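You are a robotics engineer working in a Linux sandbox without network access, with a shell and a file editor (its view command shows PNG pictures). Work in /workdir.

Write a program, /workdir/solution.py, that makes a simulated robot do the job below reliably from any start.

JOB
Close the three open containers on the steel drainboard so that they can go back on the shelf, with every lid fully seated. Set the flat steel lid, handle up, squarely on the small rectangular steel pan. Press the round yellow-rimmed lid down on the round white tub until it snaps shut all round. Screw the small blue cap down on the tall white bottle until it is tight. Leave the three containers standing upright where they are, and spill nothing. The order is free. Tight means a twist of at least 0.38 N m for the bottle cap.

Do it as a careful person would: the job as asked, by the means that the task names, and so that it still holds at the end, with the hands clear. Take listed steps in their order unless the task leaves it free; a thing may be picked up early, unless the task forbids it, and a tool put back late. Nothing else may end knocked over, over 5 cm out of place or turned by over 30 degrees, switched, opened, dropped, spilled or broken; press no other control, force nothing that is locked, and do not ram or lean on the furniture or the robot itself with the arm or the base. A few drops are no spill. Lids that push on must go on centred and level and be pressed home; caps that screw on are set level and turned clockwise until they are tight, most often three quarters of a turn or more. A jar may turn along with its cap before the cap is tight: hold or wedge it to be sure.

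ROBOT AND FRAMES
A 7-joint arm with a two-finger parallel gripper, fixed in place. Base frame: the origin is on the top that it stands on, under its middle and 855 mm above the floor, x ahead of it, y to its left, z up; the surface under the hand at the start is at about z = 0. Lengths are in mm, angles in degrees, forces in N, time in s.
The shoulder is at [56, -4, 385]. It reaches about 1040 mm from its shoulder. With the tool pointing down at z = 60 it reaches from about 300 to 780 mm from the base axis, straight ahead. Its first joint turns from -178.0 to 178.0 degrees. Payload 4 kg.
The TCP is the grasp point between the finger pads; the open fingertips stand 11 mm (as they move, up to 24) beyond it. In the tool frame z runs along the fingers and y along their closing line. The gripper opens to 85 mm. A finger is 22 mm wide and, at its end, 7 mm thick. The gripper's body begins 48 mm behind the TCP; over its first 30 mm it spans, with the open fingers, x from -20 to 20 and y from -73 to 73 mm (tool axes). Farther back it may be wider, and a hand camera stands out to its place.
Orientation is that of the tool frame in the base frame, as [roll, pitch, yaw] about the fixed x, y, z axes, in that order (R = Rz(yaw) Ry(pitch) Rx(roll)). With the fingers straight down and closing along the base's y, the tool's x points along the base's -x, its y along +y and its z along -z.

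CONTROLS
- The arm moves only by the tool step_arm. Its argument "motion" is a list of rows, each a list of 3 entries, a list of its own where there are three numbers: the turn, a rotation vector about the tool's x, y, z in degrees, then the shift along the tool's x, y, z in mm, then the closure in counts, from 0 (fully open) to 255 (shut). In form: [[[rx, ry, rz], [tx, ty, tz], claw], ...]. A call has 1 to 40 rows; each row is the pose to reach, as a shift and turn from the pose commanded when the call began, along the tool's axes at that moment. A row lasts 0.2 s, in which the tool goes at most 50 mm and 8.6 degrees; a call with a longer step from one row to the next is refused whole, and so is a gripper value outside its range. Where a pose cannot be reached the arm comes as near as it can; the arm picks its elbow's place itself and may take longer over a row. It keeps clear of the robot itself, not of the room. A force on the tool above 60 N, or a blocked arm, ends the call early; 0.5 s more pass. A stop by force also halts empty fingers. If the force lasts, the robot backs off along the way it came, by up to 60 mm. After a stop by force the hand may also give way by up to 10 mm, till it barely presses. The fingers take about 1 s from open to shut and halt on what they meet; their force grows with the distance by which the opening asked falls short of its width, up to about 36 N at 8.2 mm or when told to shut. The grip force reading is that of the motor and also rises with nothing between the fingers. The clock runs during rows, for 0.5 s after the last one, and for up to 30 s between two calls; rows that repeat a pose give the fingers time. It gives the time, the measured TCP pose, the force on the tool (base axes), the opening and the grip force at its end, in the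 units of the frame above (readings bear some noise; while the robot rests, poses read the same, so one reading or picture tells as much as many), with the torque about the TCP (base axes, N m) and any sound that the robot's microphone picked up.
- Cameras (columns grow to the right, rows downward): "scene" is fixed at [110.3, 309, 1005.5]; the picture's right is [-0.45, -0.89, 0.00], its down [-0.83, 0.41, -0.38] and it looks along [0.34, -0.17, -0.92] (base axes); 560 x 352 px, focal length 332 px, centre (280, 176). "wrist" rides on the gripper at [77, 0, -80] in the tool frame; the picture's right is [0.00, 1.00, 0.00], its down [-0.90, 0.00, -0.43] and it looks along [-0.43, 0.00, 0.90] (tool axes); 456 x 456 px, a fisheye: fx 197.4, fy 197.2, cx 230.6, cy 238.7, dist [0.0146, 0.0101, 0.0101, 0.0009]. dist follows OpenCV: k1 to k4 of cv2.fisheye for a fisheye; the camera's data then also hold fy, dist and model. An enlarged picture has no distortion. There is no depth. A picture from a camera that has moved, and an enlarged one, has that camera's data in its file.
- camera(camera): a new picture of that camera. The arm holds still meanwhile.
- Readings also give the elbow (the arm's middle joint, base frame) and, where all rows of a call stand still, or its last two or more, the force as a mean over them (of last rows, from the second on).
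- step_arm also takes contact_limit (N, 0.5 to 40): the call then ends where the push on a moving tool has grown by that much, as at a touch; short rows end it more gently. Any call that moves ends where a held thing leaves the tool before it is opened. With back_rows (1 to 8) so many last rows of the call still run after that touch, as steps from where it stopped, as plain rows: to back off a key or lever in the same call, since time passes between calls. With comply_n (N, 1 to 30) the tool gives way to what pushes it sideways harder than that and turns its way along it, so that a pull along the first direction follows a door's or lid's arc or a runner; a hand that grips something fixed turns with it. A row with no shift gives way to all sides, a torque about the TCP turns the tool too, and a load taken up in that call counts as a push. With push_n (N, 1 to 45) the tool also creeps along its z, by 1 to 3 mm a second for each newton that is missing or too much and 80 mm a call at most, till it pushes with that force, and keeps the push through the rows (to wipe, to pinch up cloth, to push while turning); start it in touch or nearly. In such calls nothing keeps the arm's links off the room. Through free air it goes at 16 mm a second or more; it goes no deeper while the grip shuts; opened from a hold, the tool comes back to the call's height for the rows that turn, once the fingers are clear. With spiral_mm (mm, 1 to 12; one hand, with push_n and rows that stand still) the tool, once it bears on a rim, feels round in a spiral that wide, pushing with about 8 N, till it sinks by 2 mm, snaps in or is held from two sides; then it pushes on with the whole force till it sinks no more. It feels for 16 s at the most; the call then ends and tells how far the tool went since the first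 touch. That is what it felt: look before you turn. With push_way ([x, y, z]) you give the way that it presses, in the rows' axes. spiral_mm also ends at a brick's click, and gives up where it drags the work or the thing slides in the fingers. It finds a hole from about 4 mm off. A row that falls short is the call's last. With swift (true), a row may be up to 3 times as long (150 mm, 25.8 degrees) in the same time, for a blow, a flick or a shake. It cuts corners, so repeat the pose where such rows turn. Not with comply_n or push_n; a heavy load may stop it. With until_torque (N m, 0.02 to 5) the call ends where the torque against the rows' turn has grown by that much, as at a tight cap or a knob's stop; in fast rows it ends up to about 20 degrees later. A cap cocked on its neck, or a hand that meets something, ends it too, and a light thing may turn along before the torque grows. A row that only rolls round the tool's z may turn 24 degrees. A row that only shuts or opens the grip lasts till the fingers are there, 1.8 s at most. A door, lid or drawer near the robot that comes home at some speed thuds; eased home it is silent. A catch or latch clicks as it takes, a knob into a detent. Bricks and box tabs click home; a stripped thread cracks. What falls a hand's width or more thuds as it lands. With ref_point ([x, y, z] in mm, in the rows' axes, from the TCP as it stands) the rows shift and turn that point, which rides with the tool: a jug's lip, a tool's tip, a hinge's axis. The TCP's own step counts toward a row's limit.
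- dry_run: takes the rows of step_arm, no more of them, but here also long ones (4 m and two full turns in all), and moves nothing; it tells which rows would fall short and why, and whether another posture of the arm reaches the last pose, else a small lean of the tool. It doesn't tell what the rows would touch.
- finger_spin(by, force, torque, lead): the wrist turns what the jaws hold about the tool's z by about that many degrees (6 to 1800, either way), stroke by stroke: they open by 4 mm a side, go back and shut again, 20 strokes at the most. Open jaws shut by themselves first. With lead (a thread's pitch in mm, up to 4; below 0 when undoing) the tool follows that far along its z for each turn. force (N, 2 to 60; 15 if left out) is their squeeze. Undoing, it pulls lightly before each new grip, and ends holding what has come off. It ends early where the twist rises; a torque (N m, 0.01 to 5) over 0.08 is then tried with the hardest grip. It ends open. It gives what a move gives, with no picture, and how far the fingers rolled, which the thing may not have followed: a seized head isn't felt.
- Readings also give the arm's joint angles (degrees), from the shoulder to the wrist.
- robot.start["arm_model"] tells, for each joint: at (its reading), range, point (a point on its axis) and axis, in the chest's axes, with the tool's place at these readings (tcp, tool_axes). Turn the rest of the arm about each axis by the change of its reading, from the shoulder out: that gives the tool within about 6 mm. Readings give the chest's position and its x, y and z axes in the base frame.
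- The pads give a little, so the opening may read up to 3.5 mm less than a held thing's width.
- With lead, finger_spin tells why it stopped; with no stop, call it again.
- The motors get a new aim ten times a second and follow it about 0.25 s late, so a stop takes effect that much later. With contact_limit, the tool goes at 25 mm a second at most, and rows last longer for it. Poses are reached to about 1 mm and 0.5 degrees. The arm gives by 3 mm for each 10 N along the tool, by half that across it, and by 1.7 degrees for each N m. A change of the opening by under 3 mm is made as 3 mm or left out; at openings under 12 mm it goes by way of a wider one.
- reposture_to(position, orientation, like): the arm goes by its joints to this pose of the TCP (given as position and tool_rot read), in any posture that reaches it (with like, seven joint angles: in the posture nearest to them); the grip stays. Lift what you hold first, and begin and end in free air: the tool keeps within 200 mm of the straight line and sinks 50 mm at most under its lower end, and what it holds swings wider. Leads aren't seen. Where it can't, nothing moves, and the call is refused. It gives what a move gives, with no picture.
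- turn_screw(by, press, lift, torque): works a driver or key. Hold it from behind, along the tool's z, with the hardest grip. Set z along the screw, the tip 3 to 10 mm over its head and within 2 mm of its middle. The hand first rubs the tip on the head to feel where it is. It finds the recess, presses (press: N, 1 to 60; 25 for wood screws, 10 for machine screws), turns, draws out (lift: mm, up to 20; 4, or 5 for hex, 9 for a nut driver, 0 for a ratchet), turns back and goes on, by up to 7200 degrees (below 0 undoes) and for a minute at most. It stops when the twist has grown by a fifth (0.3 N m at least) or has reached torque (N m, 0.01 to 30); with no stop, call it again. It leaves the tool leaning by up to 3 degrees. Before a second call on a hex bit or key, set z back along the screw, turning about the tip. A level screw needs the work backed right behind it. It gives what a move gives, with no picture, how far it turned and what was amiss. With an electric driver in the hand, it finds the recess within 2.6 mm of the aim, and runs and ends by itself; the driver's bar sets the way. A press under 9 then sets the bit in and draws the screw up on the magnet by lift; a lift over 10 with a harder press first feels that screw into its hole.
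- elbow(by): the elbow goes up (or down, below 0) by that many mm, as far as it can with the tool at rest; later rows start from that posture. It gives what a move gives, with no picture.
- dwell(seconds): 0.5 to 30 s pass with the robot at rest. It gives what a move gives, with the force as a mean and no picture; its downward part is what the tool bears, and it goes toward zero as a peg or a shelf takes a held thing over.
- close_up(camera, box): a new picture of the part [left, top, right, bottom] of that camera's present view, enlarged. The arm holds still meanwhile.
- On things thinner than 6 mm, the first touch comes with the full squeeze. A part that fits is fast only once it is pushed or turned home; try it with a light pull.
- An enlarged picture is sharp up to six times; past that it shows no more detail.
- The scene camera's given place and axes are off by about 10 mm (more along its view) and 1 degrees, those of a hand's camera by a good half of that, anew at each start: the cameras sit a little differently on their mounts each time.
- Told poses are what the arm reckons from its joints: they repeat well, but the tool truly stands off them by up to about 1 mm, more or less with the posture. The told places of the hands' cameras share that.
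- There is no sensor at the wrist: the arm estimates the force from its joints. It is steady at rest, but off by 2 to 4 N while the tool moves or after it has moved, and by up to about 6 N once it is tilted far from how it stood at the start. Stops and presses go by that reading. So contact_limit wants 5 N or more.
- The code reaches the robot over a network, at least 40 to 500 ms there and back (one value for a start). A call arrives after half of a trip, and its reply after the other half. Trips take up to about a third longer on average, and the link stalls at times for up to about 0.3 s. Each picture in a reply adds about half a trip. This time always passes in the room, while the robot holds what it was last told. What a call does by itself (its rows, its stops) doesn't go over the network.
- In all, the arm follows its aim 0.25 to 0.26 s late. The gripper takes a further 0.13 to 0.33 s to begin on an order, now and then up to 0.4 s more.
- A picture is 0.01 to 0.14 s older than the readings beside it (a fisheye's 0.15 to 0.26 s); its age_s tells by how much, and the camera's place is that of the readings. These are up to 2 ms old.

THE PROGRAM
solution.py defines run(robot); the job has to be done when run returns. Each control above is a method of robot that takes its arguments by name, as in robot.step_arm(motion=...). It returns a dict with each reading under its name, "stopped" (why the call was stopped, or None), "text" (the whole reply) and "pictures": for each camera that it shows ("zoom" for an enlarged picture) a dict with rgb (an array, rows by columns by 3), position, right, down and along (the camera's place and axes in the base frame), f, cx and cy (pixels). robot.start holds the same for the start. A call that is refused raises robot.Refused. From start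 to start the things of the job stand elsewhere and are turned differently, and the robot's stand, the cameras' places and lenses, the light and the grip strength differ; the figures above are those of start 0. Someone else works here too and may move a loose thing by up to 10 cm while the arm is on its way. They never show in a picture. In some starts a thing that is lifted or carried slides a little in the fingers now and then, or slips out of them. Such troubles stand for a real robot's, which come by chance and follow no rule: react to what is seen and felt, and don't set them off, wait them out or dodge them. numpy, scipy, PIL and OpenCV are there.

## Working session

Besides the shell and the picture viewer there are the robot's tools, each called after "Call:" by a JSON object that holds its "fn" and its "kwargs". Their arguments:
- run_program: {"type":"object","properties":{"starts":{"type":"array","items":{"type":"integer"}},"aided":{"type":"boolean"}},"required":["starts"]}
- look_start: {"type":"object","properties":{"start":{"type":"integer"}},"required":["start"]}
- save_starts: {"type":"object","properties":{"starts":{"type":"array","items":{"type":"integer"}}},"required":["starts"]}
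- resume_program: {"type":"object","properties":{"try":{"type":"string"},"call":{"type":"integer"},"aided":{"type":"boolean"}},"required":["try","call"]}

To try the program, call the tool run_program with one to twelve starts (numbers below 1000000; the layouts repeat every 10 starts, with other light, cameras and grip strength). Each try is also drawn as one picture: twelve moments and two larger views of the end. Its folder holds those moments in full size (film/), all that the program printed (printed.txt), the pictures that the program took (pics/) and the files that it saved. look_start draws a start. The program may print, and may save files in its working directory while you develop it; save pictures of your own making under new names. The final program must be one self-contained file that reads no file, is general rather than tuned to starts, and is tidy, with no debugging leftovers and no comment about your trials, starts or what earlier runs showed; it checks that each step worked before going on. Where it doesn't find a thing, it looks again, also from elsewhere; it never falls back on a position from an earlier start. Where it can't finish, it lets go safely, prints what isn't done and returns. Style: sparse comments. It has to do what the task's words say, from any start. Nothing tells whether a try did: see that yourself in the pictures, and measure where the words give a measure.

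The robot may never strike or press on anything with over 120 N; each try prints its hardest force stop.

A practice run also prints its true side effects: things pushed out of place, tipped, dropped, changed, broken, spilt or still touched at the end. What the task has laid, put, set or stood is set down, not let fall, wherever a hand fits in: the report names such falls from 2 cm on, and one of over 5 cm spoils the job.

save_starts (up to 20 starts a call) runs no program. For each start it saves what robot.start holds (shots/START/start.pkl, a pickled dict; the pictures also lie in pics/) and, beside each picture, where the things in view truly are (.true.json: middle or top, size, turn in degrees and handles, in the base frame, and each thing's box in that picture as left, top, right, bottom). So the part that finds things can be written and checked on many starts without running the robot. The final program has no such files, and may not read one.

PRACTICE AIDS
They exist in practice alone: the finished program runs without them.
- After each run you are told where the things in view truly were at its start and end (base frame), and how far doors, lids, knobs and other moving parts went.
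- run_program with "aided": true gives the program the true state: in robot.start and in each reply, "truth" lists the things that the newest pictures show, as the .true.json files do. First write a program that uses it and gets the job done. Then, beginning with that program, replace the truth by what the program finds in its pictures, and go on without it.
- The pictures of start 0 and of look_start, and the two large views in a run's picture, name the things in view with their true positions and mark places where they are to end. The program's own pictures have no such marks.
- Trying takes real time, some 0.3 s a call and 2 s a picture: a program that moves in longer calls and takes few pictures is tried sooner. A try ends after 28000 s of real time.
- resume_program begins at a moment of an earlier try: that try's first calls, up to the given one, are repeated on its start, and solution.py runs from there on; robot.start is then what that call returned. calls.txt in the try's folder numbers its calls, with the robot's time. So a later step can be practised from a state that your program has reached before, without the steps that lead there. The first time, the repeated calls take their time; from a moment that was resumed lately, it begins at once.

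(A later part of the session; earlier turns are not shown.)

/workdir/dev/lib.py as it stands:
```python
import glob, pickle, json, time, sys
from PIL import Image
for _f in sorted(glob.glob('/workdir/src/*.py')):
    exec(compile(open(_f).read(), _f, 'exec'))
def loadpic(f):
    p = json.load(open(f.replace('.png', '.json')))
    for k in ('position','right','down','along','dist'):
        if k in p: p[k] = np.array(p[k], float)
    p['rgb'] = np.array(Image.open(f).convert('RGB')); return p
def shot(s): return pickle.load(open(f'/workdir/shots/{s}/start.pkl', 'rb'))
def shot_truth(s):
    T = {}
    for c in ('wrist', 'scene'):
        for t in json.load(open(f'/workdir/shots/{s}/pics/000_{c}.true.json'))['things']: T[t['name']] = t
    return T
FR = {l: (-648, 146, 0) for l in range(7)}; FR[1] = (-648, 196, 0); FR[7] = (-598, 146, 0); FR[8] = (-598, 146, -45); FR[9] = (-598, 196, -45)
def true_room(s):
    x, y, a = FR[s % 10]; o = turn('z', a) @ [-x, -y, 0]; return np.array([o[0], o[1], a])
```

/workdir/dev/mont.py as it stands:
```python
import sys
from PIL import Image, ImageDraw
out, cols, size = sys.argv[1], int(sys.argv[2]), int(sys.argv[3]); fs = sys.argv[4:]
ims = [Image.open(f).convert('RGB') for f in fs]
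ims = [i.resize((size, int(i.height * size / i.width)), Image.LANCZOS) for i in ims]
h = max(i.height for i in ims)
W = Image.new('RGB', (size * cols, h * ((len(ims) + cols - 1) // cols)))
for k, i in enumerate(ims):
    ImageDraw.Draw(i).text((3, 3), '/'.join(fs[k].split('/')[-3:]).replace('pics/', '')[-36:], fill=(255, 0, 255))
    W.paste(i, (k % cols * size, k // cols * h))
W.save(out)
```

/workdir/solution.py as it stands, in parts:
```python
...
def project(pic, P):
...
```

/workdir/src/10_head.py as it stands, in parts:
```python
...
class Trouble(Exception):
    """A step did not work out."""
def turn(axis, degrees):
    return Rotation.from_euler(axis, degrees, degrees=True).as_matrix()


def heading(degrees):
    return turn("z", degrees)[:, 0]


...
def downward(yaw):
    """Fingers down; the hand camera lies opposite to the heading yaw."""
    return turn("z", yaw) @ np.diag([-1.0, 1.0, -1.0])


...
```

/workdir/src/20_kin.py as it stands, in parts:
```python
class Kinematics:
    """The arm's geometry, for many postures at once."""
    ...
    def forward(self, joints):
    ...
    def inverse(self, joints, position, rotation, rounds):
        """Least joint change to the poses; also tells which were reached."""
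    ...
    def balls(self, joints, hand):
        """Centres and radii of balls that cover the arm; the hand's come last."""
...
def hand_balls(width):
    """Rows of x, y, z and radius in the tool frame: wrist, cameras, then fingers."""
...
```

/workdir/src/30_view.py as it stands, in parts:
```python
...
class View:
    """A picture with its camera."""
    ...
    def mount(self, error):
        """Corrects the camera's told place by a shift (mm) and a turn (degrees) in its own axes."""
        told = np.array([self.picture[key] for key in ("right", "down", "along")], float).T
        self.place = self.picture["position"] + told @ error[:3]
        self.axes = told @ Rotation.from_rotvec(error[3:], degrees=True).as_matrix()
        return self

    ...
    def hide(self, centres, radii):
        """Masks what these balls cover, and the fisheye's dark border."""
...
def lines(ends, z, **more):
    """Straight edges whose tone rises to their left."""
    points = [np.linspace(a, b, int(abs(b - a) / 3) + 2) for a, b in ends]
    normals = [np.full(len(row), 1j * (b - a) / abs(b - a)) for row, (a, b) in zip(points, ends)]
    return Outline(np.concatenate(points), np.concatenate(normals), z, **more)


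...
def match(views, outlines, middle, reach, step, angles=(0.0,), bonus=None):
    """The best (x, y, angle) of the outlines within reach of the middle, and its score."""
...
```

```bash
cd /workdir; cat > src/40_space.py <<'E'
# The fixed surroundings as boxes (low corner, high corner) in the room frame: its origin is the
# basin's back corner at the drainboard, x points to the back wall and y away from the basin.
FAR = 3000
FURNITURE = np.array([
    [(-FAR, 0, -FAR), (FAR, FAR, 0)],                                # drainboard
    [(-FAR, -FAR, -FAR), (FAR, -SINK_WIDTH, 0)],                     # divider and beyond
    [(-FAR, -FAR, -FAR), (-SINK_LENGTH, FAR, 30)],                   # front rim
    [(-FAR, -FAR, -FAR), (FAR, FAR, -200)],                          # floor of the basin
    [(-30, -FAR, -FAR), (FAR, FAR, 12)],                             # back ledge with the hose
    [(42, -FAR, -FAR), (FAR, FAR, 175)],                             # back upstand
    [(70, -FAR, -FAR), (FAR, FAR, 215)],
    [(99, -FAR, -FAR), (FAR, FAR, FAR)],                             # wall
    [(-FAR, 726, -FAR), (FAR, FAR, 215)],                            # side upstand
    [(-208, -FAR, 720), (FAR, FAR, FAR)],                            # shelf
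    [(-150, 600, 650), (FAR, 700, FAR)],                             # its bracket
    [(-30, 600, 580), (FAR, 700, FAR)],
    [(-165, -400, -FAR), (FAR, -100, 260)],                          # taps and spout
], float)
STAND = np.array([(-110, -190, -FAR), (120, 200, 100)], float)
STAND_POSTS = [(-55, 155, 45, FAR), (60, 0, 55, 330)]
WANTED_GAP = 45.0


def box_gaps(points, boxes):
    outside = np.maximum(boxes[:, 0] - points[..., None, :], points[..., None, :] - boxes[:, 1])
    return np.linalg.norm(np.maximum(outside, 0), axis=-1) + np.minimum(outside.max(-1), 0)


def post_gaps(points, posts):
    """Distances to upright cylinders given as rows of x, y, radius and top."""
    posts = np.array(posts, float)
    aside = np.linalg.norm(points[..., None, :2] - posts[:, :2], axis=-1) - posts[:, 2]
    above = points[..., None, 2] - posts[:, 3]
    return np.hypot(np.maximum(aside, 0), np.maximum(above, 0)) + np.minimum(np.maximum(aside, above), 0)


class Space:
    """Where the room and the loose things are; poses are (x, y, angle)."""

    def __init__(self):
        self.room = None
        self.things = []

    def to_room(self, points):
        return (points - at(self.room, 0)) @ turn("z", self.room[2])

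    def to_base(self, points):
        return np.asarray(points) @ turn("z", self.room[2]).T + at(self.room, 0)

    def posts(self, skip=()):
        rows = [(*thing.pose[:2], radius, top + thing.foot) for thing in self.things
                if thing.pose is not None and thing not in skip for radius, top in thing.bulk]
        return rows or [(0, 0, 0, 0)]

    def gaps(self, centres, radii, skip):
        """Clearances of the arm's balls from everything, one row for each posture."""
        size, outer = radii[:, None], centres[:, 7:]
        parts = [box_gaps(self.to_room(centres), FURNITURE) - size,
                 post_gaps(centres, self.posts(skip) + STAND_POSTS[:1]) - size,
                 post_gaps(outer, STAND_POSTS[1:]) - size[7:],
                 box_gaps(outer, STAND[None]) - size[7:],
                 np.linalg.norm(centres[:, 13:, None] - centres[:, None, :6], axis=-1) - size[13:] - radii[:6]]
        return np.hstack([part.reshape(len(centres), -1) for part in parts])


class Thing:
    def __init__(self, name, outlines, bulk, angles=(0.0,)):
        self.name, self.outlines, self.bulk, self.angles = name, outlines, bulk, angles
        self.pose, self.foot = None, 0.0


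E
cat > src/50_arm.py <<'E'
def between(start, end, share):
    """Poses (positions, rotations) part of the way from start to end."""
    twist = Rotation.from_matrix(np.swapaxes(start[1], -1, -2) @ end[1]).as_rotvec()
    return start[0] + (end[0] - start[0]) * share, start[1] @ Rotation.from_rotvec(twist * share).as_matrix()


def steps(start, end, step, twist):
    angle = np.degrees(Rotation.from_matrix(np.swapaxes(start[1], -1, -2) @ end[1]).magnitude())
    return max(1, int(np.ceil(max(np.max(np.linalg.norm(end[0] - start[0], axis=-1)) / step, np.max(angle) / twist))))


class Arm:
    """Moves the hand and keeps the newest readings."""

    def __init__(self, robot, space):
        self.robot, self.space = robot, space
        self.kinematics = Kinematics(robot.start)
        self.random = np.random.default_rng(0)
        self.opening = 85.0
        self.load, self.level_axis = np.zeros((0, 4)), None
        self.read(robot.start)

    def read(self, reply):
        self.position = np.array(reply["position"], float)
        self.rotation = turn("xyz", reply["tool_rot"])
        self.joints = np.array(reply["joint angles"], float)
        self.force = np.array(reply.get("mean force", reply["wrist_force"]), float)
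        self.torque, self.width = np.array(reply["wrist_torque"], float), reply["width"]
        self.stopped, self.text = reply.get("stopped"), reply["text"]

    def move(self, position=None, rotation=None, opening=None, step=35.0, twist=8.0, hold=1, **options):
        """Goes straight to the pose; tells whether it was stopped on the way."""
        if opening is not None:
            self.opening = opening
        claw = int(round(255 * (1 - self.opening / 85)))
        goal = (self.position if position is None else position, self.rotation if rotation is None else rotation)
        while True:
            here = (self.position, self.rotation)
            count = steps(here, goal, step, twist)
            rows = []
            for k in ([*range(1, count + 1)] + [count] * hold)[:40]:
                place, frame = between(here, goal, k / count)
                rows.append([Rotation.from_matrix(here[1].T @ frame).as_rotvec(degrees=True).tolist(),
                             ((place - here[0]) @ here[1]).tolist(), claw])
            self.read(self.robot.step_arm(motion=rows, **options))
            if self.stopped or count <= 40:
                return bool(self.stopped)
            if steps((self.position, self.rotation), goal, step, twist) >= count:
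                raise Trouble("the arm gets no nearer to its aim")

    def go(self, position=None, rotation=None, opening=None, **options):
        """A move through free air that has to arrive."""
        for _ in range(3):
            if self.move(position, rotation, opening, **options):
                raise Trouble(f"the arm was stopped: {self.stopped}")
            miss = 0 if position is None else np.linalg.norm(self.position - position)
            if miss < 0.6:
                break
        if miss > 3:
            raise Trouble("the arm did not reach its aim")

    def crowding(self, joints, skip, hand):
        """A cost for being near to things, and the least clearance."""
        centres, radii, tool = self.kinematics.balls(joints, hand)
        gaps = self.space.gaps(centres, radii, skip)
        cost = (np.maximum(WANTED_GAP - gaps, 0) ** 2).sum(1) / 100
        if self.level_axis is not None:
            cost += 60 * (1 - tool[:, 2] @ self.level_axis)
        return cost, gaps.min(1)

    def plan(self, paths, bias=0.0, skip=(), opening=None):
        """Picks the best of some paths (lists of poses), and a posture to begin it in."""
        kinematics, tries = self.kinematics, max(24, 900 // len(paths))
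        hand = hand_balls(self.opening if opening is None else opening)
        which = np.repeat(np.arange(len(paths)), tries)
        spread = np.resize([0] + [25, 60, 90] * (tries // 3), tries)[np.arange(len(which)) % tries, None]
        joints = np.clip(self.joints + spread * self.random.normal(size=(len(which), 7)), *kinematics.limits.T)
        legs = [tuple(np.array([path[k][part] for path in paths]) for part in (0, 1)) for k in range(len(paths[0]))]
        joints, usable = kinematics.inverse(joints, legs[0][0][which], legs[0][1][which], 30)
        first, worst = joints, np.zeros(len(which))
        cost = np.abs(joints - self.joints).sum(1) / 40 + (np.zeros(len(paths)) + bias)[which]
        for start, end in zip(legs[:1] + legs, legs):
            count = steps(start, end, 30, 15)
            for k in range(1, count + 1):
                which, joints, first, cost, worst = (a[usable] for a in (which, joints, first, cost, worst))
                if not len(which):
                    raise Trouble("no room for the arm")
                positions, rotations = between(start, end, k / count)
                moved, usable = kinematics.inverse(joints, positions[which], rotations[which], 3)
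                crowding, gap = self.crowding(moved, skip, hand)
                leeway = kinematics.leeway(moved)
                worst = np.maximum(worst, crowding + np.maximum(25 - leeway, 0) ** 2 / 15)
                cost += np.abs(moved - joints).sum(1) / 80
                usable &= (gap > -2) & (leeway > 3)
                joints = moved
        if not usable.any():
            raise Trouble("no room for the arm")
        best = np.argmin(np.where(usable, cost + worst, np.inf))
        return which[best], first[best]

    def route(self, goal):
        """Postures that lead clear of everything to the goal."""
        hand = np.vstack([hand_balls(self.opening), self.load])
        count = int(np.abs(goal - self.joints).max() / 15) + 3
        shares = np.linspace(0, 1, count, endpoint=False)[:, None]
        allowed = min(8, self.crowding(np.array([self.joints, goal]), (), hand)[1].min() - 3)
        best = mean = self.joints + (goal - self.joints) * np.array([[1 / 3], [2 / 3]])
        spread = np.full((2, 7), 3 + np.abs(goal - self.joints).max() / 5)
        for attempt in range(24):
            vias = np.clip(mean + spread * self.random.normal(size=(60, 2, 7)), *self.kinematics.limits.T)
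            vias[0] = best
            knots = np.concatenate([np.tile(self.joints, (60, 1, 1)), vias, np.tile(goal, (60, 1, 1))], 1)
            legs = np.diff(knots, axis=1)
            postures = knots[:, :3, None] + legs[:, :, None] * shares
            crowding, gap = (a.reshape(60, 3, count) for a in self.crowding(postures.reshape(-1, 7), (), hand))
            length = np.linalg.norm(legs, axis=2)
            order = np.argsort((length * (1 + crowding.mean(2) / 4)).sum(1) + 300 * (gap.min((1, 2)) < allowed))
            best, mean, spread = vias[order[0]], vias[order[:8]].mean(0), vias[order[:8]].std(0) + 2
            if gap[order[0]].min() >= allowed and (attempt >= 6 or crowding[order[0]].max() < 1):
                return knots[order[0]]
            if attempt % 8 == 7:
                spread += 30
        raise Trouble("no free way for the arm")

    def travel(self, paths, **options):
        """Goes to the first pose of the best path and returns that path's index."""
        index, goal = self.plan(paths, **options)
        knots = self.route(goal)
        if np.abs(np.diff(knots, 2, axis=0)).max() < 1e-6:
            knots = knots[[0, -1]]
        for start, end in zip(knots, knots[1:]):
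            count = int(np.abs(end - start).max() / 35) + 1
            for k in range(1, count + 1):
                self.reposture(start + (end - start) * k / count)
        self.go(*paths[index][0])
        return index

    def reposture(self, joints):
        position, rotation = (part[0] for part in self.kinematics.forward(joints[None])[:2])
        angles = Rotation.from_matrix(rotation).as_euler("xyz", degrees=True)
        try:
            self.read(self.robot.reposture_to(position=position.tolist(), orientation=angles.tolist(), like=joints.tolist()))
        except self.robot.Refused as refusal:
            raise Trouble(f"no way to that posture: {refusal}")
        if self.stopped:
            raise Trouble(f"the arm was stopped: {self.stopped}")


E
cat > src/60_eyes.py <<'E'
ROOM_OUTLINES = [
    lines([(-SINK_LENGTH, 0)], 0, weight=2),
    lines([(0, -SINK_WIDTH * 1j), (-SINK_WIDTH * 1j, -SINK_LENGTH - SINK_WIDTH * 1j),
           (-SINK_LENGTH - SINK_WIDTH * 1j, -SINK_LENGTH),
           (-SINK_LENGTH - (SINK_WIDTH + SINK_DIVIDER) * 1j, -(SINK_WIDTH + SINK_DIVIDER) * 1j)], 0, weight=2),
    lines([(42 + 48j, 42 + 418j)], 125, tone=blueness),                                  # the poster
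    lines([(32 + 48j, 52 + 48j), (52 + 418j, 32 + 418j)], 65, tone=blueness, weight=0.7),
    lines([(42 - 400j, 42 + 700j)], 145, signed=False),                                  # the upstands
    lines([(-SINK_LENGTH + 726j, 42 + 726j)], 210, signed=False),
]
STAND_BALLS = np.array([(x, y, 60, 85) for x in (-50, 60) for y in (-130, 0, 140)]
                       + [(60, 0, z, 60) for z in (150, 250, 330)]
                       + [(-55, 155, z, 40) for z in range(100, 900, 40)], float)


class Eyes:
    """Takes pictures and finds things in them."""

    def __init__(self, robot, arm):
        self.robot, self.arm, self.space = robot, arm, arm.space
        self.error = np.zeros(6)
        self.first = robot.start["pictures"]["wrist"], arm.position, arm.rotation

    def view(self, picture, camera, masked=True):
        view = View(picture).mount(self.error) if camera == "wrist" else View(picture)
        if masked:
            hand = np.vstack([hand_balls(self.arm.width), self.arm.load])
            centres, radii, _ = self.arm.kinematics.balls(self.arm.joints[None], hand)
            view.hide(centres[0], radii + 6).hide(STAND_BALLS[:, :3], STAND_BALLS[:, 3])
        return view

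    def look(self, camera="wrist"):
        return self.view(self.robot.camera(camera=camera)["pictures"][camera], camera)

    def close_up(self, point, radius, masked=True):
        """An enlarged picture of the ball around this point."""
        picture, position, rotation = self.first
        wide = View(picture).mount(self.error)
        point = position + rotation @ self.arm.rotation.T @ (point - self.arm.position)
        half = wide.focal[0] * np.arctan(radius / np.linalg.norm(point - wide.place))
        middle = np.clip(wide.project(point), half, len(wide.rgb) - half)
        box = [int(v) for v in (*(middle - half), *(middle + half))]
        return self.view(self.robot.close_up(camera="wrist", box=box)["pictures"]["zoom"], "wrist", masked)

    def find_room(self, views):
        """A first estimate; the robot stands on the front part of the drainboard."""
        found = [match(views, ROOM_OUTLINES, turn("z", angle) @ (550, -350, 0), 360, 16, [angle])
                 for angle in range(-90, 91, 3)]
        self.space.room = max(found, key=lambda result: result[1])[0]
        self.refine_room(views)

    def refine_room(self, views):
        room = self.space.room
        self.space.room = match(views, ROOM_OUTLINES, room, 60, 5, room[2] + np.arange(-4, 4.1, 0.5))[0]


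E
cat > dev/layouts.py <<'E'
LAY = {0:((591,80),(386,177),(574,312),(305,373)), 1:((346,81),(597,137),(520,347),(184,315)), 2:((581,68),(445,181),(564,412),(244,455)), 3:((558,-62),(428,129),(535,425),(197,435)), 4:((550,43),(418,172),(450,437),(180,363)), 5:((569,41),(551,271),(433,446),(205,372)), 6:((544,170),(394,219),(543,432),(121,349)), 7:((543,38),(519,202),(499,377),(197,383)), 8:((374,-366),(457,-180),(633,-90),(391,233)), 9:((291,-390),(383,-192),(559,-30),(385,153))}
E
cat > dev/s1.py <<'E'
import pickle, time
NAMES = dict(cap='bottle cap', lid='lid', bottle='pot detergent bottle', tub='soda crystals tub', pan='sixth size steel pan', plate='steel pan lid')
def run(robot):
    space = Space(); arm = Arm(robot, space); eyes = Eyes(robot, arm)
    T = dict(cap=Thing('cap', [], [(23, 18)]), lid=Thing('lid', [], [(59, 10)]), bottle=Thing('bottle', [], [(42, 205), (24, 242)]),
             tub=Thing('tub', [], [(60, 112)]), pan=Thing('pan', [], [(112, 68)]), plate=Thing('plate', [], [(40, 36)]))
    space.things = list(T.values())
    log = []
    def note(r, tag, key):
        for t in r['truth']:
            for k, n in NAMES.items():
                if t['name'] == n: T[k].pose = np.array([*t['centre'][:2], t['yaw']])
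        log.append(dict(tag=tag, pic=r['pictures'][key], truth={k: t.pose for k, t in T.items()}, joints=arm.joints, width=arm.width, position=arm.position, rotation=arm.rotation))
    cam, cu = robot.camera, robot.close_up
    tag = ['']
    class R:
        start = robot.start
        def camera(s, camera):
            r = cam(camera=camera); note(r, tag[0] + ' ' + camera, camera); return r
        def close_up(s, **k):
            r = cu(**k); note(r, tag[0] + ' zoom', 'zoom'); return r
    eyes.robot = R()
    for k in ('wrist', 'scene'): note(robot.start, 'start ' + k, k)
    eyes.find_room([eyes.view(robot.start['pictures'][k], k) for k in ('wrist', 'scene')])
    print('room', space.room)
    def travel(paths, **k):
        t = time.time(); i = arm.travel(paths, **k); print(tag[0], i, arm.position, arm.joints, round(time.time() - t, 1), arm.text.split('\n')[0]); return i
    try:
        views = []
        for k, (x, y, yaw) in enumerate([(-330, 560, -20), (-290, 290, 0), (-310, 30, 20)]):
            tag[0] = f'survey{k}'
            yaws = np.arange(-60, 61, 15)
            travel([[(space.to_base((x, y, 0)) + UP * 340, downward(space.room[2] + yaw + d + 180))] for d in yaws] +
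                   [[(space.to_base((x, y, 0)) + UP * 340, downward(space.room[2] + yaw + d))] for d in yaws], bias=np.r_[np.abs(yaws) / 5 + 100, np.abs(yaws) / 5])
            views.append(eyes.look()); eyes.look('scene')
        eyes.refine_room(views); print('room', space.room)
        def above(name, top, heights, yaws, radius):
            t = T[name]; paths = []; bias = []
            for h in heights:
                for a in yaws:
                    paths.append([(at(t.pose, top + h - 80) + 77 * heading(a), downward(a))]); bias.append(h / 15)
            i = travel(paths, bias=np.array(bias)); eyes.look()
            eyes.close_up(at(t.pose, top), radius)
            return yaws[i % len(yaws)]
        every = np.arange(0, 360, 15)
        if T['lid'].pose is None: T['lid'].pose = space.to_base((-250, 150, 0))
        if T['cap'].pose is None: T['cap'].pose = space.to_base((-368, 376, 0))
        tag[0] = 'cal0'; a = above('lid', 10, (400,), every, 90)
        for k, (d, hs) in enumerate([(0, (200, 260, 320, 380)), (120, (200, 260, 320, 380)), (240, (200, 260, 320, 380)), (200, (400,))]):
            tag[0] = f'cal{k + 1}'; above('lid', 10, hs, a + d + np.arange(-30, 31, 15), 80)
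        for name, top, hs, rad in [('bottle', 238, (130, 160), 50), ('tub', 107, (200, 260), 80), ('pan', 65, (260, 320), 135), ('plate', 10, (260, 320, 380), 135), ('cap', 18, (190, 250, 350), 45)]:
            tag[0] = name; above(name, top, hs, every, rad)
    except Trouble as e:
        print('TROUBLE', tag, e)
    pickle.dump(dict(log=log, start={k: v for k, v in robot.start.items() if k != 'pictures'}), open('log.pkl', 'wb'))
E
cat src/*.py dev/s1.py > solution.py; python -c "import solution"
```

```text
(no output)
```

Call:
{"fn": "run_program", "kwargs": {"starts": [0,7], "aided": true}}

```text
start 0: the program ran to its end; ended at 111 s after 83 calls; force stops 0; side effects: none; picture: runs/018_start0/film.png
truly, at the start (base frame, mm): steel pan lid middle [305.0, 373.0, 18.0], turned -171.0 degrees; sixth size steel pan middle [574.0, 312.0, 33.0], turned -85.0 degrees; soda crystals tub middle [386.0, 177.0, 54.0], turned 112.0 degrees; pot detergent bottle middle [591.0, 80.0, 119.0], turned -173.0 degrees; lid middle [400.0, 19.0, 5.0], turned -90.0 degrees; bottle cap middle [280.0, 230.0, 9.0], turned -90.0 degrees
truly, at the end (base frame, mm): steel pan lid middle [305.0, 373.0, 18.0], turned -171.0 degrees; sixth size steel pan middle [574.0, 312.0, 33.0], turned -85.0 degrees; soda crystals tub middle [386.0, 177.0, 54.0], turned 112.0 degrees; pot detergent bottle middle [591.0, 80.0, 119.0], turned -173.0 degrees; bottle cap middle [280.0, 230.0, 9.0], turned -90.0 degrees
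truly, parts that move: left swing spout turns from -70 (shut) to 70 (open) degrees: -38 at the start, -38 to -38 on the way, -38 at the end; left mixer hot tap turns from 0 (shut) to 120 (open) degrees: 0 at the start, 0 to 0 on the way, 0 at the end
room [ 648.5638288  -148.73556123    0.        ]
survey0 13 [318.4 411.2 339.6] [ 25.2  39.1 -58.8  82.3  33.5  77.1  74.3] 8.6 time: 14.8
survey1 13 [358.4 141.2 340.4] [-33.3  38.7 -93.6 109.8  39.8  77.1 108.2] 4.1 time: 22.5
survey2 13 [ 338.8 -118.5  340.3] [ -76.3   58.8 -115.2  114.3   51.5   96.8  152.7] 3.3 time: 28.9
room [ 6.38563829e+02 -1.43735561e+02 -5.00000000e-01]
cal0 17 [379.8 -55.4 330.1] [ -65.5   50.5 -103.3  111.8   48.7   86.    25.2] 6.2 time: 44.8
cal1 4 [420.  -55.3 130.1] [-54.2  78.6 -87.9 120.6  81.3  82.4  39.4] 2.1 time: 48.7
cal2 0 [474.3  -0.9 130.4] [-43.3  77.1 -84.8 111.4  80.1  80.3  98.3] 3.3 time: 54.9
cal3 6 [361.2  85.8 190.1] [ -33.6   66.9  -93.   126.9   69.6   78.7 -151.9] 12.1 time: 76.1
cal4 3 [373.6  91.5 330.1] [ -39.    51.2 -103.8  111.7   49.3   86.7 -146.2] 2.1 time: 80.5
bottle 6 [591.2 157.3 288.2] [ -13.6   57.3  -72.1   71.9   53.4   85.3 -141.2] 3.7 time: 86.8
tub 9 [331.8 231.1 226.9] [  -8.4   53.6  -83.8  116.7   58.4   70.  -145.3] 2.9 time: 91.9
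pan 8 [535.8 378.5 245.3] [  15.    62.6  -64.9   61.2   54.3   83.7 -128.1] 3.3 time: 97.7
plate 11 [231.  392.9 189.6] [  27.8   52.   -64.8  105.7   54.3   60.7 -130. ] 2.9 time: 102.9
cap 8 [241.3 296.5 127.9] [  44.8   36.3  -18.4  124.4   27.9   23.4 -145.8] 4.2 time: 110.2

start 7: the program ran to its end; ended at 117 s after 84 calls; force stops 0; side effects: none; picture: runs/018_start7/film.png
truly, at the start (base frame, mm): steel pan lid middle [197.0, 383.0, 18.0], turned 98.0 degrees; sixth size steel pan middle [499.0, 377.0, 33.0], turned -83.0 degrees; soda crystals tub middle [519.0, 202.0, 54.0], turned 87.0 degrees; pot detergent bottle middle [543.0, 38.0, 119.0], turned 51.0 degrees
truly, at the end (base frame, mm): steel pan lid middle [197.0, 383.0, 18.0], turned 98.0 degrees; sixth size steel pan middle [499.0, 377.0, 33.0], turned -83.0 degrees; soda crystals tub middle [519.0, 202.0, 54.0], turned 87.0 degrees; pot detergent bottle middle [543.0, 38.0, 119.0], turned 51.0 degrees; bottle cap middle [230.0, 230.0, 9.0], turned -90.0 degrees; lid middle [393.0, -20.0, 5.0], turned -90.0 degrees
truly, parts that move: left swing spout turns from -70 (shut) to 70 (open) degrees: -38 at the start, -38 to -38 on the way, -38 at the end; left mixer hot tap turns from 0 (shut) to 120 (open) degrees: 0 at the start, 0 to 0 on the way, 0 at the end; left mixer cold tap turns from 0 (shut) to 120 (open) degrees: 0 at the start, 0 to 0 on the way, 0 at the end
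room [ 603. -136.    0.]
survey0 13 [273.  423.8 339.9] [64.1 25.5  1.3 86.  -0.6 68.4 97.4] 3.6 time: 7.9
survey1 13 [313.  154.2 339.5] [ 3.410e+01  3.100e+00  3.200e+00  1.167e+02 -1.000e-01  6.020e+01
  1.491e+02] 2.7 time: 13.5
survey2 13 [ 292.5 -105.9  340. ] [ 94.2 -57.4  56.3 123.5  44.8  95.  149.9] 3.4 time: 19.3
room [ 5.93e+02 -1.41e+02 -5.00e-01]
cal0 15 [338.4 -74.1 330. ] [103.2 -53.   65.9 120.6  47.1  88.6  -6.4] 8.7 time: 35.1
cal1 9 [373.1 -94.5 190. ] [111.6 -71.9  82.4 127.5  70.9  85.   15.4] 1.4 time: 38.5
cal2 0 [447.5 -74.5 130.2] [121.9 -81.   90.1 117.6  81.8  85.7  75.8] 3.3 time: 44.9
cal3 6 [392.7  56.8 190.1] [ 146.3  -35.7  124.4  125.7   45.4   41.7 -143.2] 11.1 time: 64.5
cal4 4 [386.4  56.8 330.1] [ 128.6  -45.2   78.9  113.9   44.7   80.8 -148.1] 3.4 time: 69.9
bottle 7 [523.4 112.5 288. ] [ 150.5  -55.7   96.1   92.5   55.8   83.5 -134. ] 3.5 time: 75.7
tub 15 [464.5 147.4 227.5] [153.7 -60.2  95.5 105.9  62.   77.9 -30.2] 6.7 time: 87.7
pan 11 [424.5 397.3 245. ] [ 76.   48.   54.8  82.  -40.2  70.7 -32. ] 8.7 time: 103.0
plate 12 [120.2 383.2 190. ] [ 77.5  29.1  -4.4 114.7   3.3  36.5 -83.7] 3.2 time: 108.7
cap 5 [250.4 303.7 128.6] [  64.6   35.     9.7  123.5  -15.4   22.6 -147.2] 4.7 time: 117.0
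```

View /workdir/runs/018_start7/film.png

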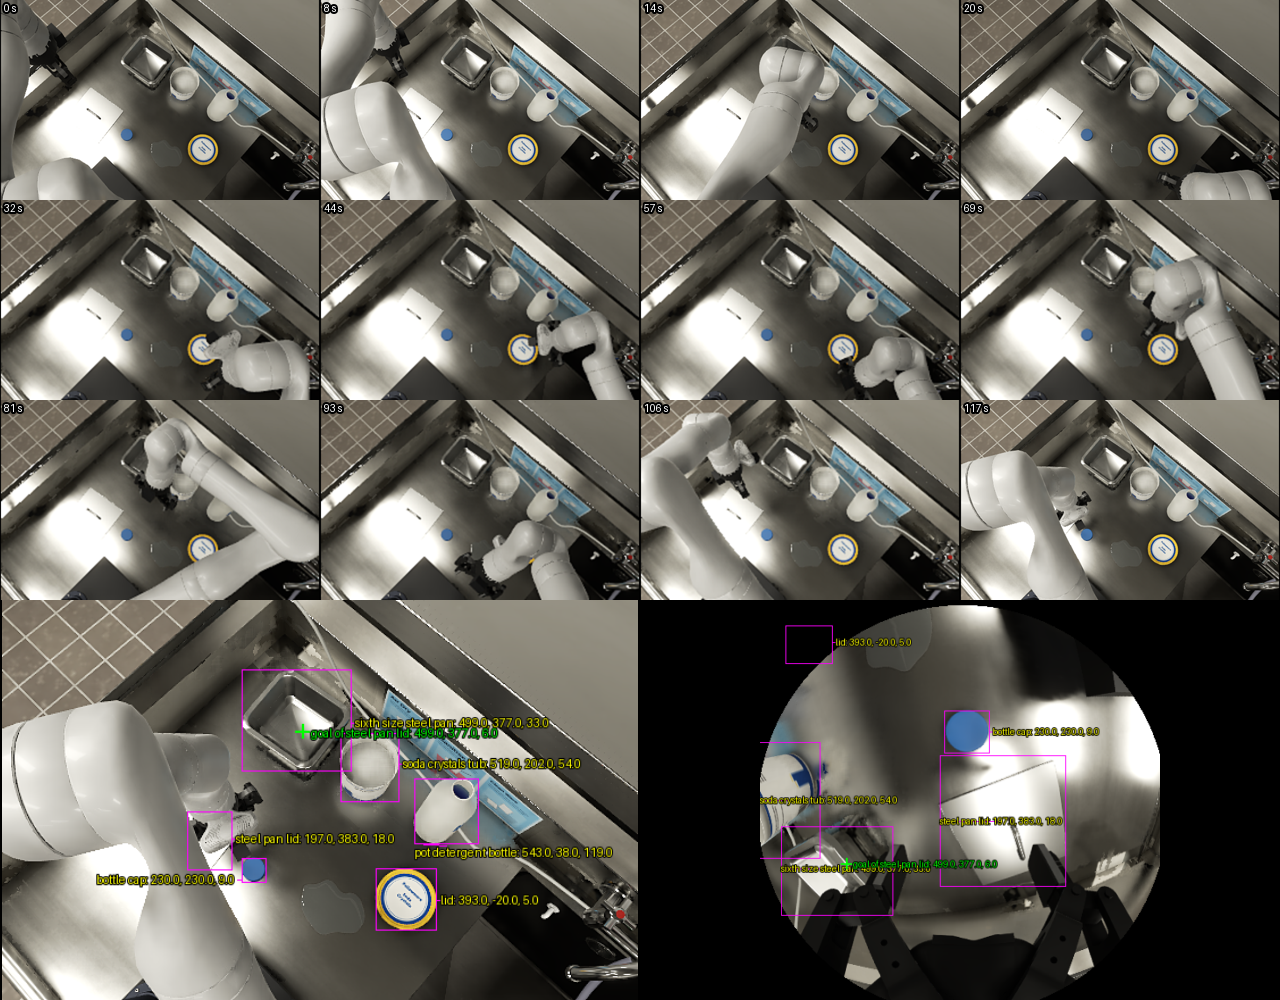

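```bash
cd /workdir; ls runs/018_start7 runs/018_start7/pics | head -40; python dev/mont.py /tmp/m.png 7 290 runs/018_start7/pics/*.png
```

```text
runs/018_start7:
calls.txt
film
film.png
log.pkl
pics
printed.txt
solution.py

runs/018_start7/pics:
000_scene.json
000_scene.png
000_wrist.json
000_wrist.png
004_wrist.json
004_wrist.png
005_scene.json
005_scene.png
010_wrist.json
010_wrist.png
011_scene.json
011_scene.png
016_wrist.json
016_wrist.png
017_scene.json
017_scene.png
026_wrist.json
026_wrist.png
027_zoom.json
027_zoom.png
031_wrist.json
031_wrist.png
032_zoom.json
032_zoom.png
037_wrist.json
037_wrist.png
038_zoom.json
038_zoom.png
051_wrist.json
051_wrist.png
```

View /tmp/m.png

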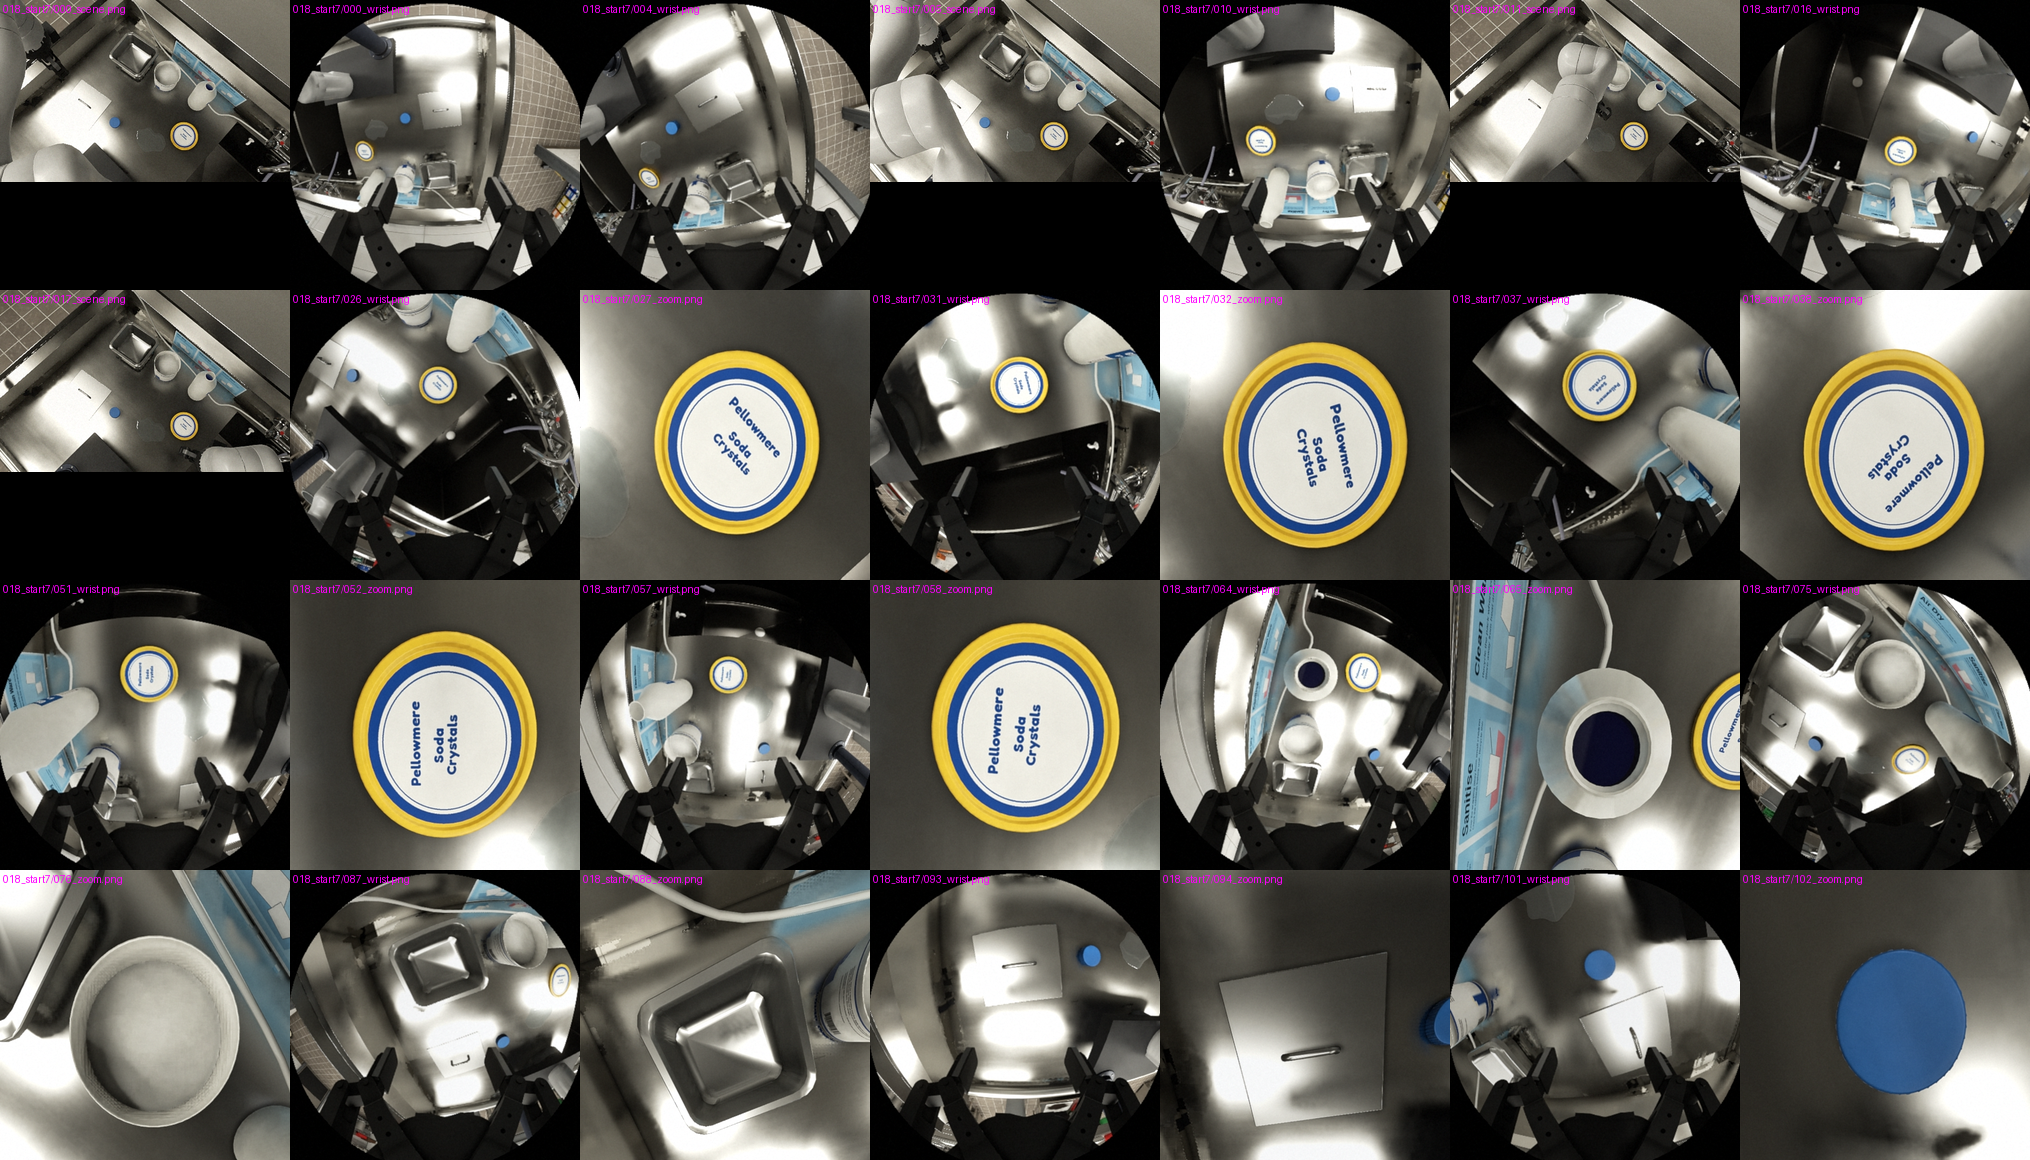

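```bash
cd /workdir; python - <<'E'
s = open('dev/s1.py').read()
a = s.index("        for k, (x, y, yaw) in enumerate"); b = s.index("            views.append")
s = s[:a] + '''        for k, (x, y, z, yaw, lean) in enumerate([(-340, 520, 400, -20, 25), (-340, 290, 400, 0, 25), (-340, 60, 400, 20, 25), (-260, 130, 330, 90, 0), (-240, 370, 320, 90, 0), (-260, 590, 320, 90, 0)]):
            tag[0] = f'survey{k}'
            yaws = np.arange(-45, 46, 15)
            travel([[(space.to_base((x, y, z)), downward(space.room[2] + yaw + d) @ turn('y', -lean))] for d in yaws], bias=np.abs(yaws) / 4)
''' + s[b:]
s = s.replace("eyes.look('scene')", "k in (0, 2, 5) and eyes.look('scene')")
s = s.replace("print(tag[0], i,", "0 and print(tag[0], i,")
open('dev/s1.py', 'w').write(s)
E
python - <<'E'
exec(open('/workdir/dev/lib.py').read())
print(downward(0) @ turn('y', -25) @ [0,0,1])
E
cat src/*.py dev/s1.py > solution.py
```

```text
[ 0.42261826  0.         -0.90630779]
```

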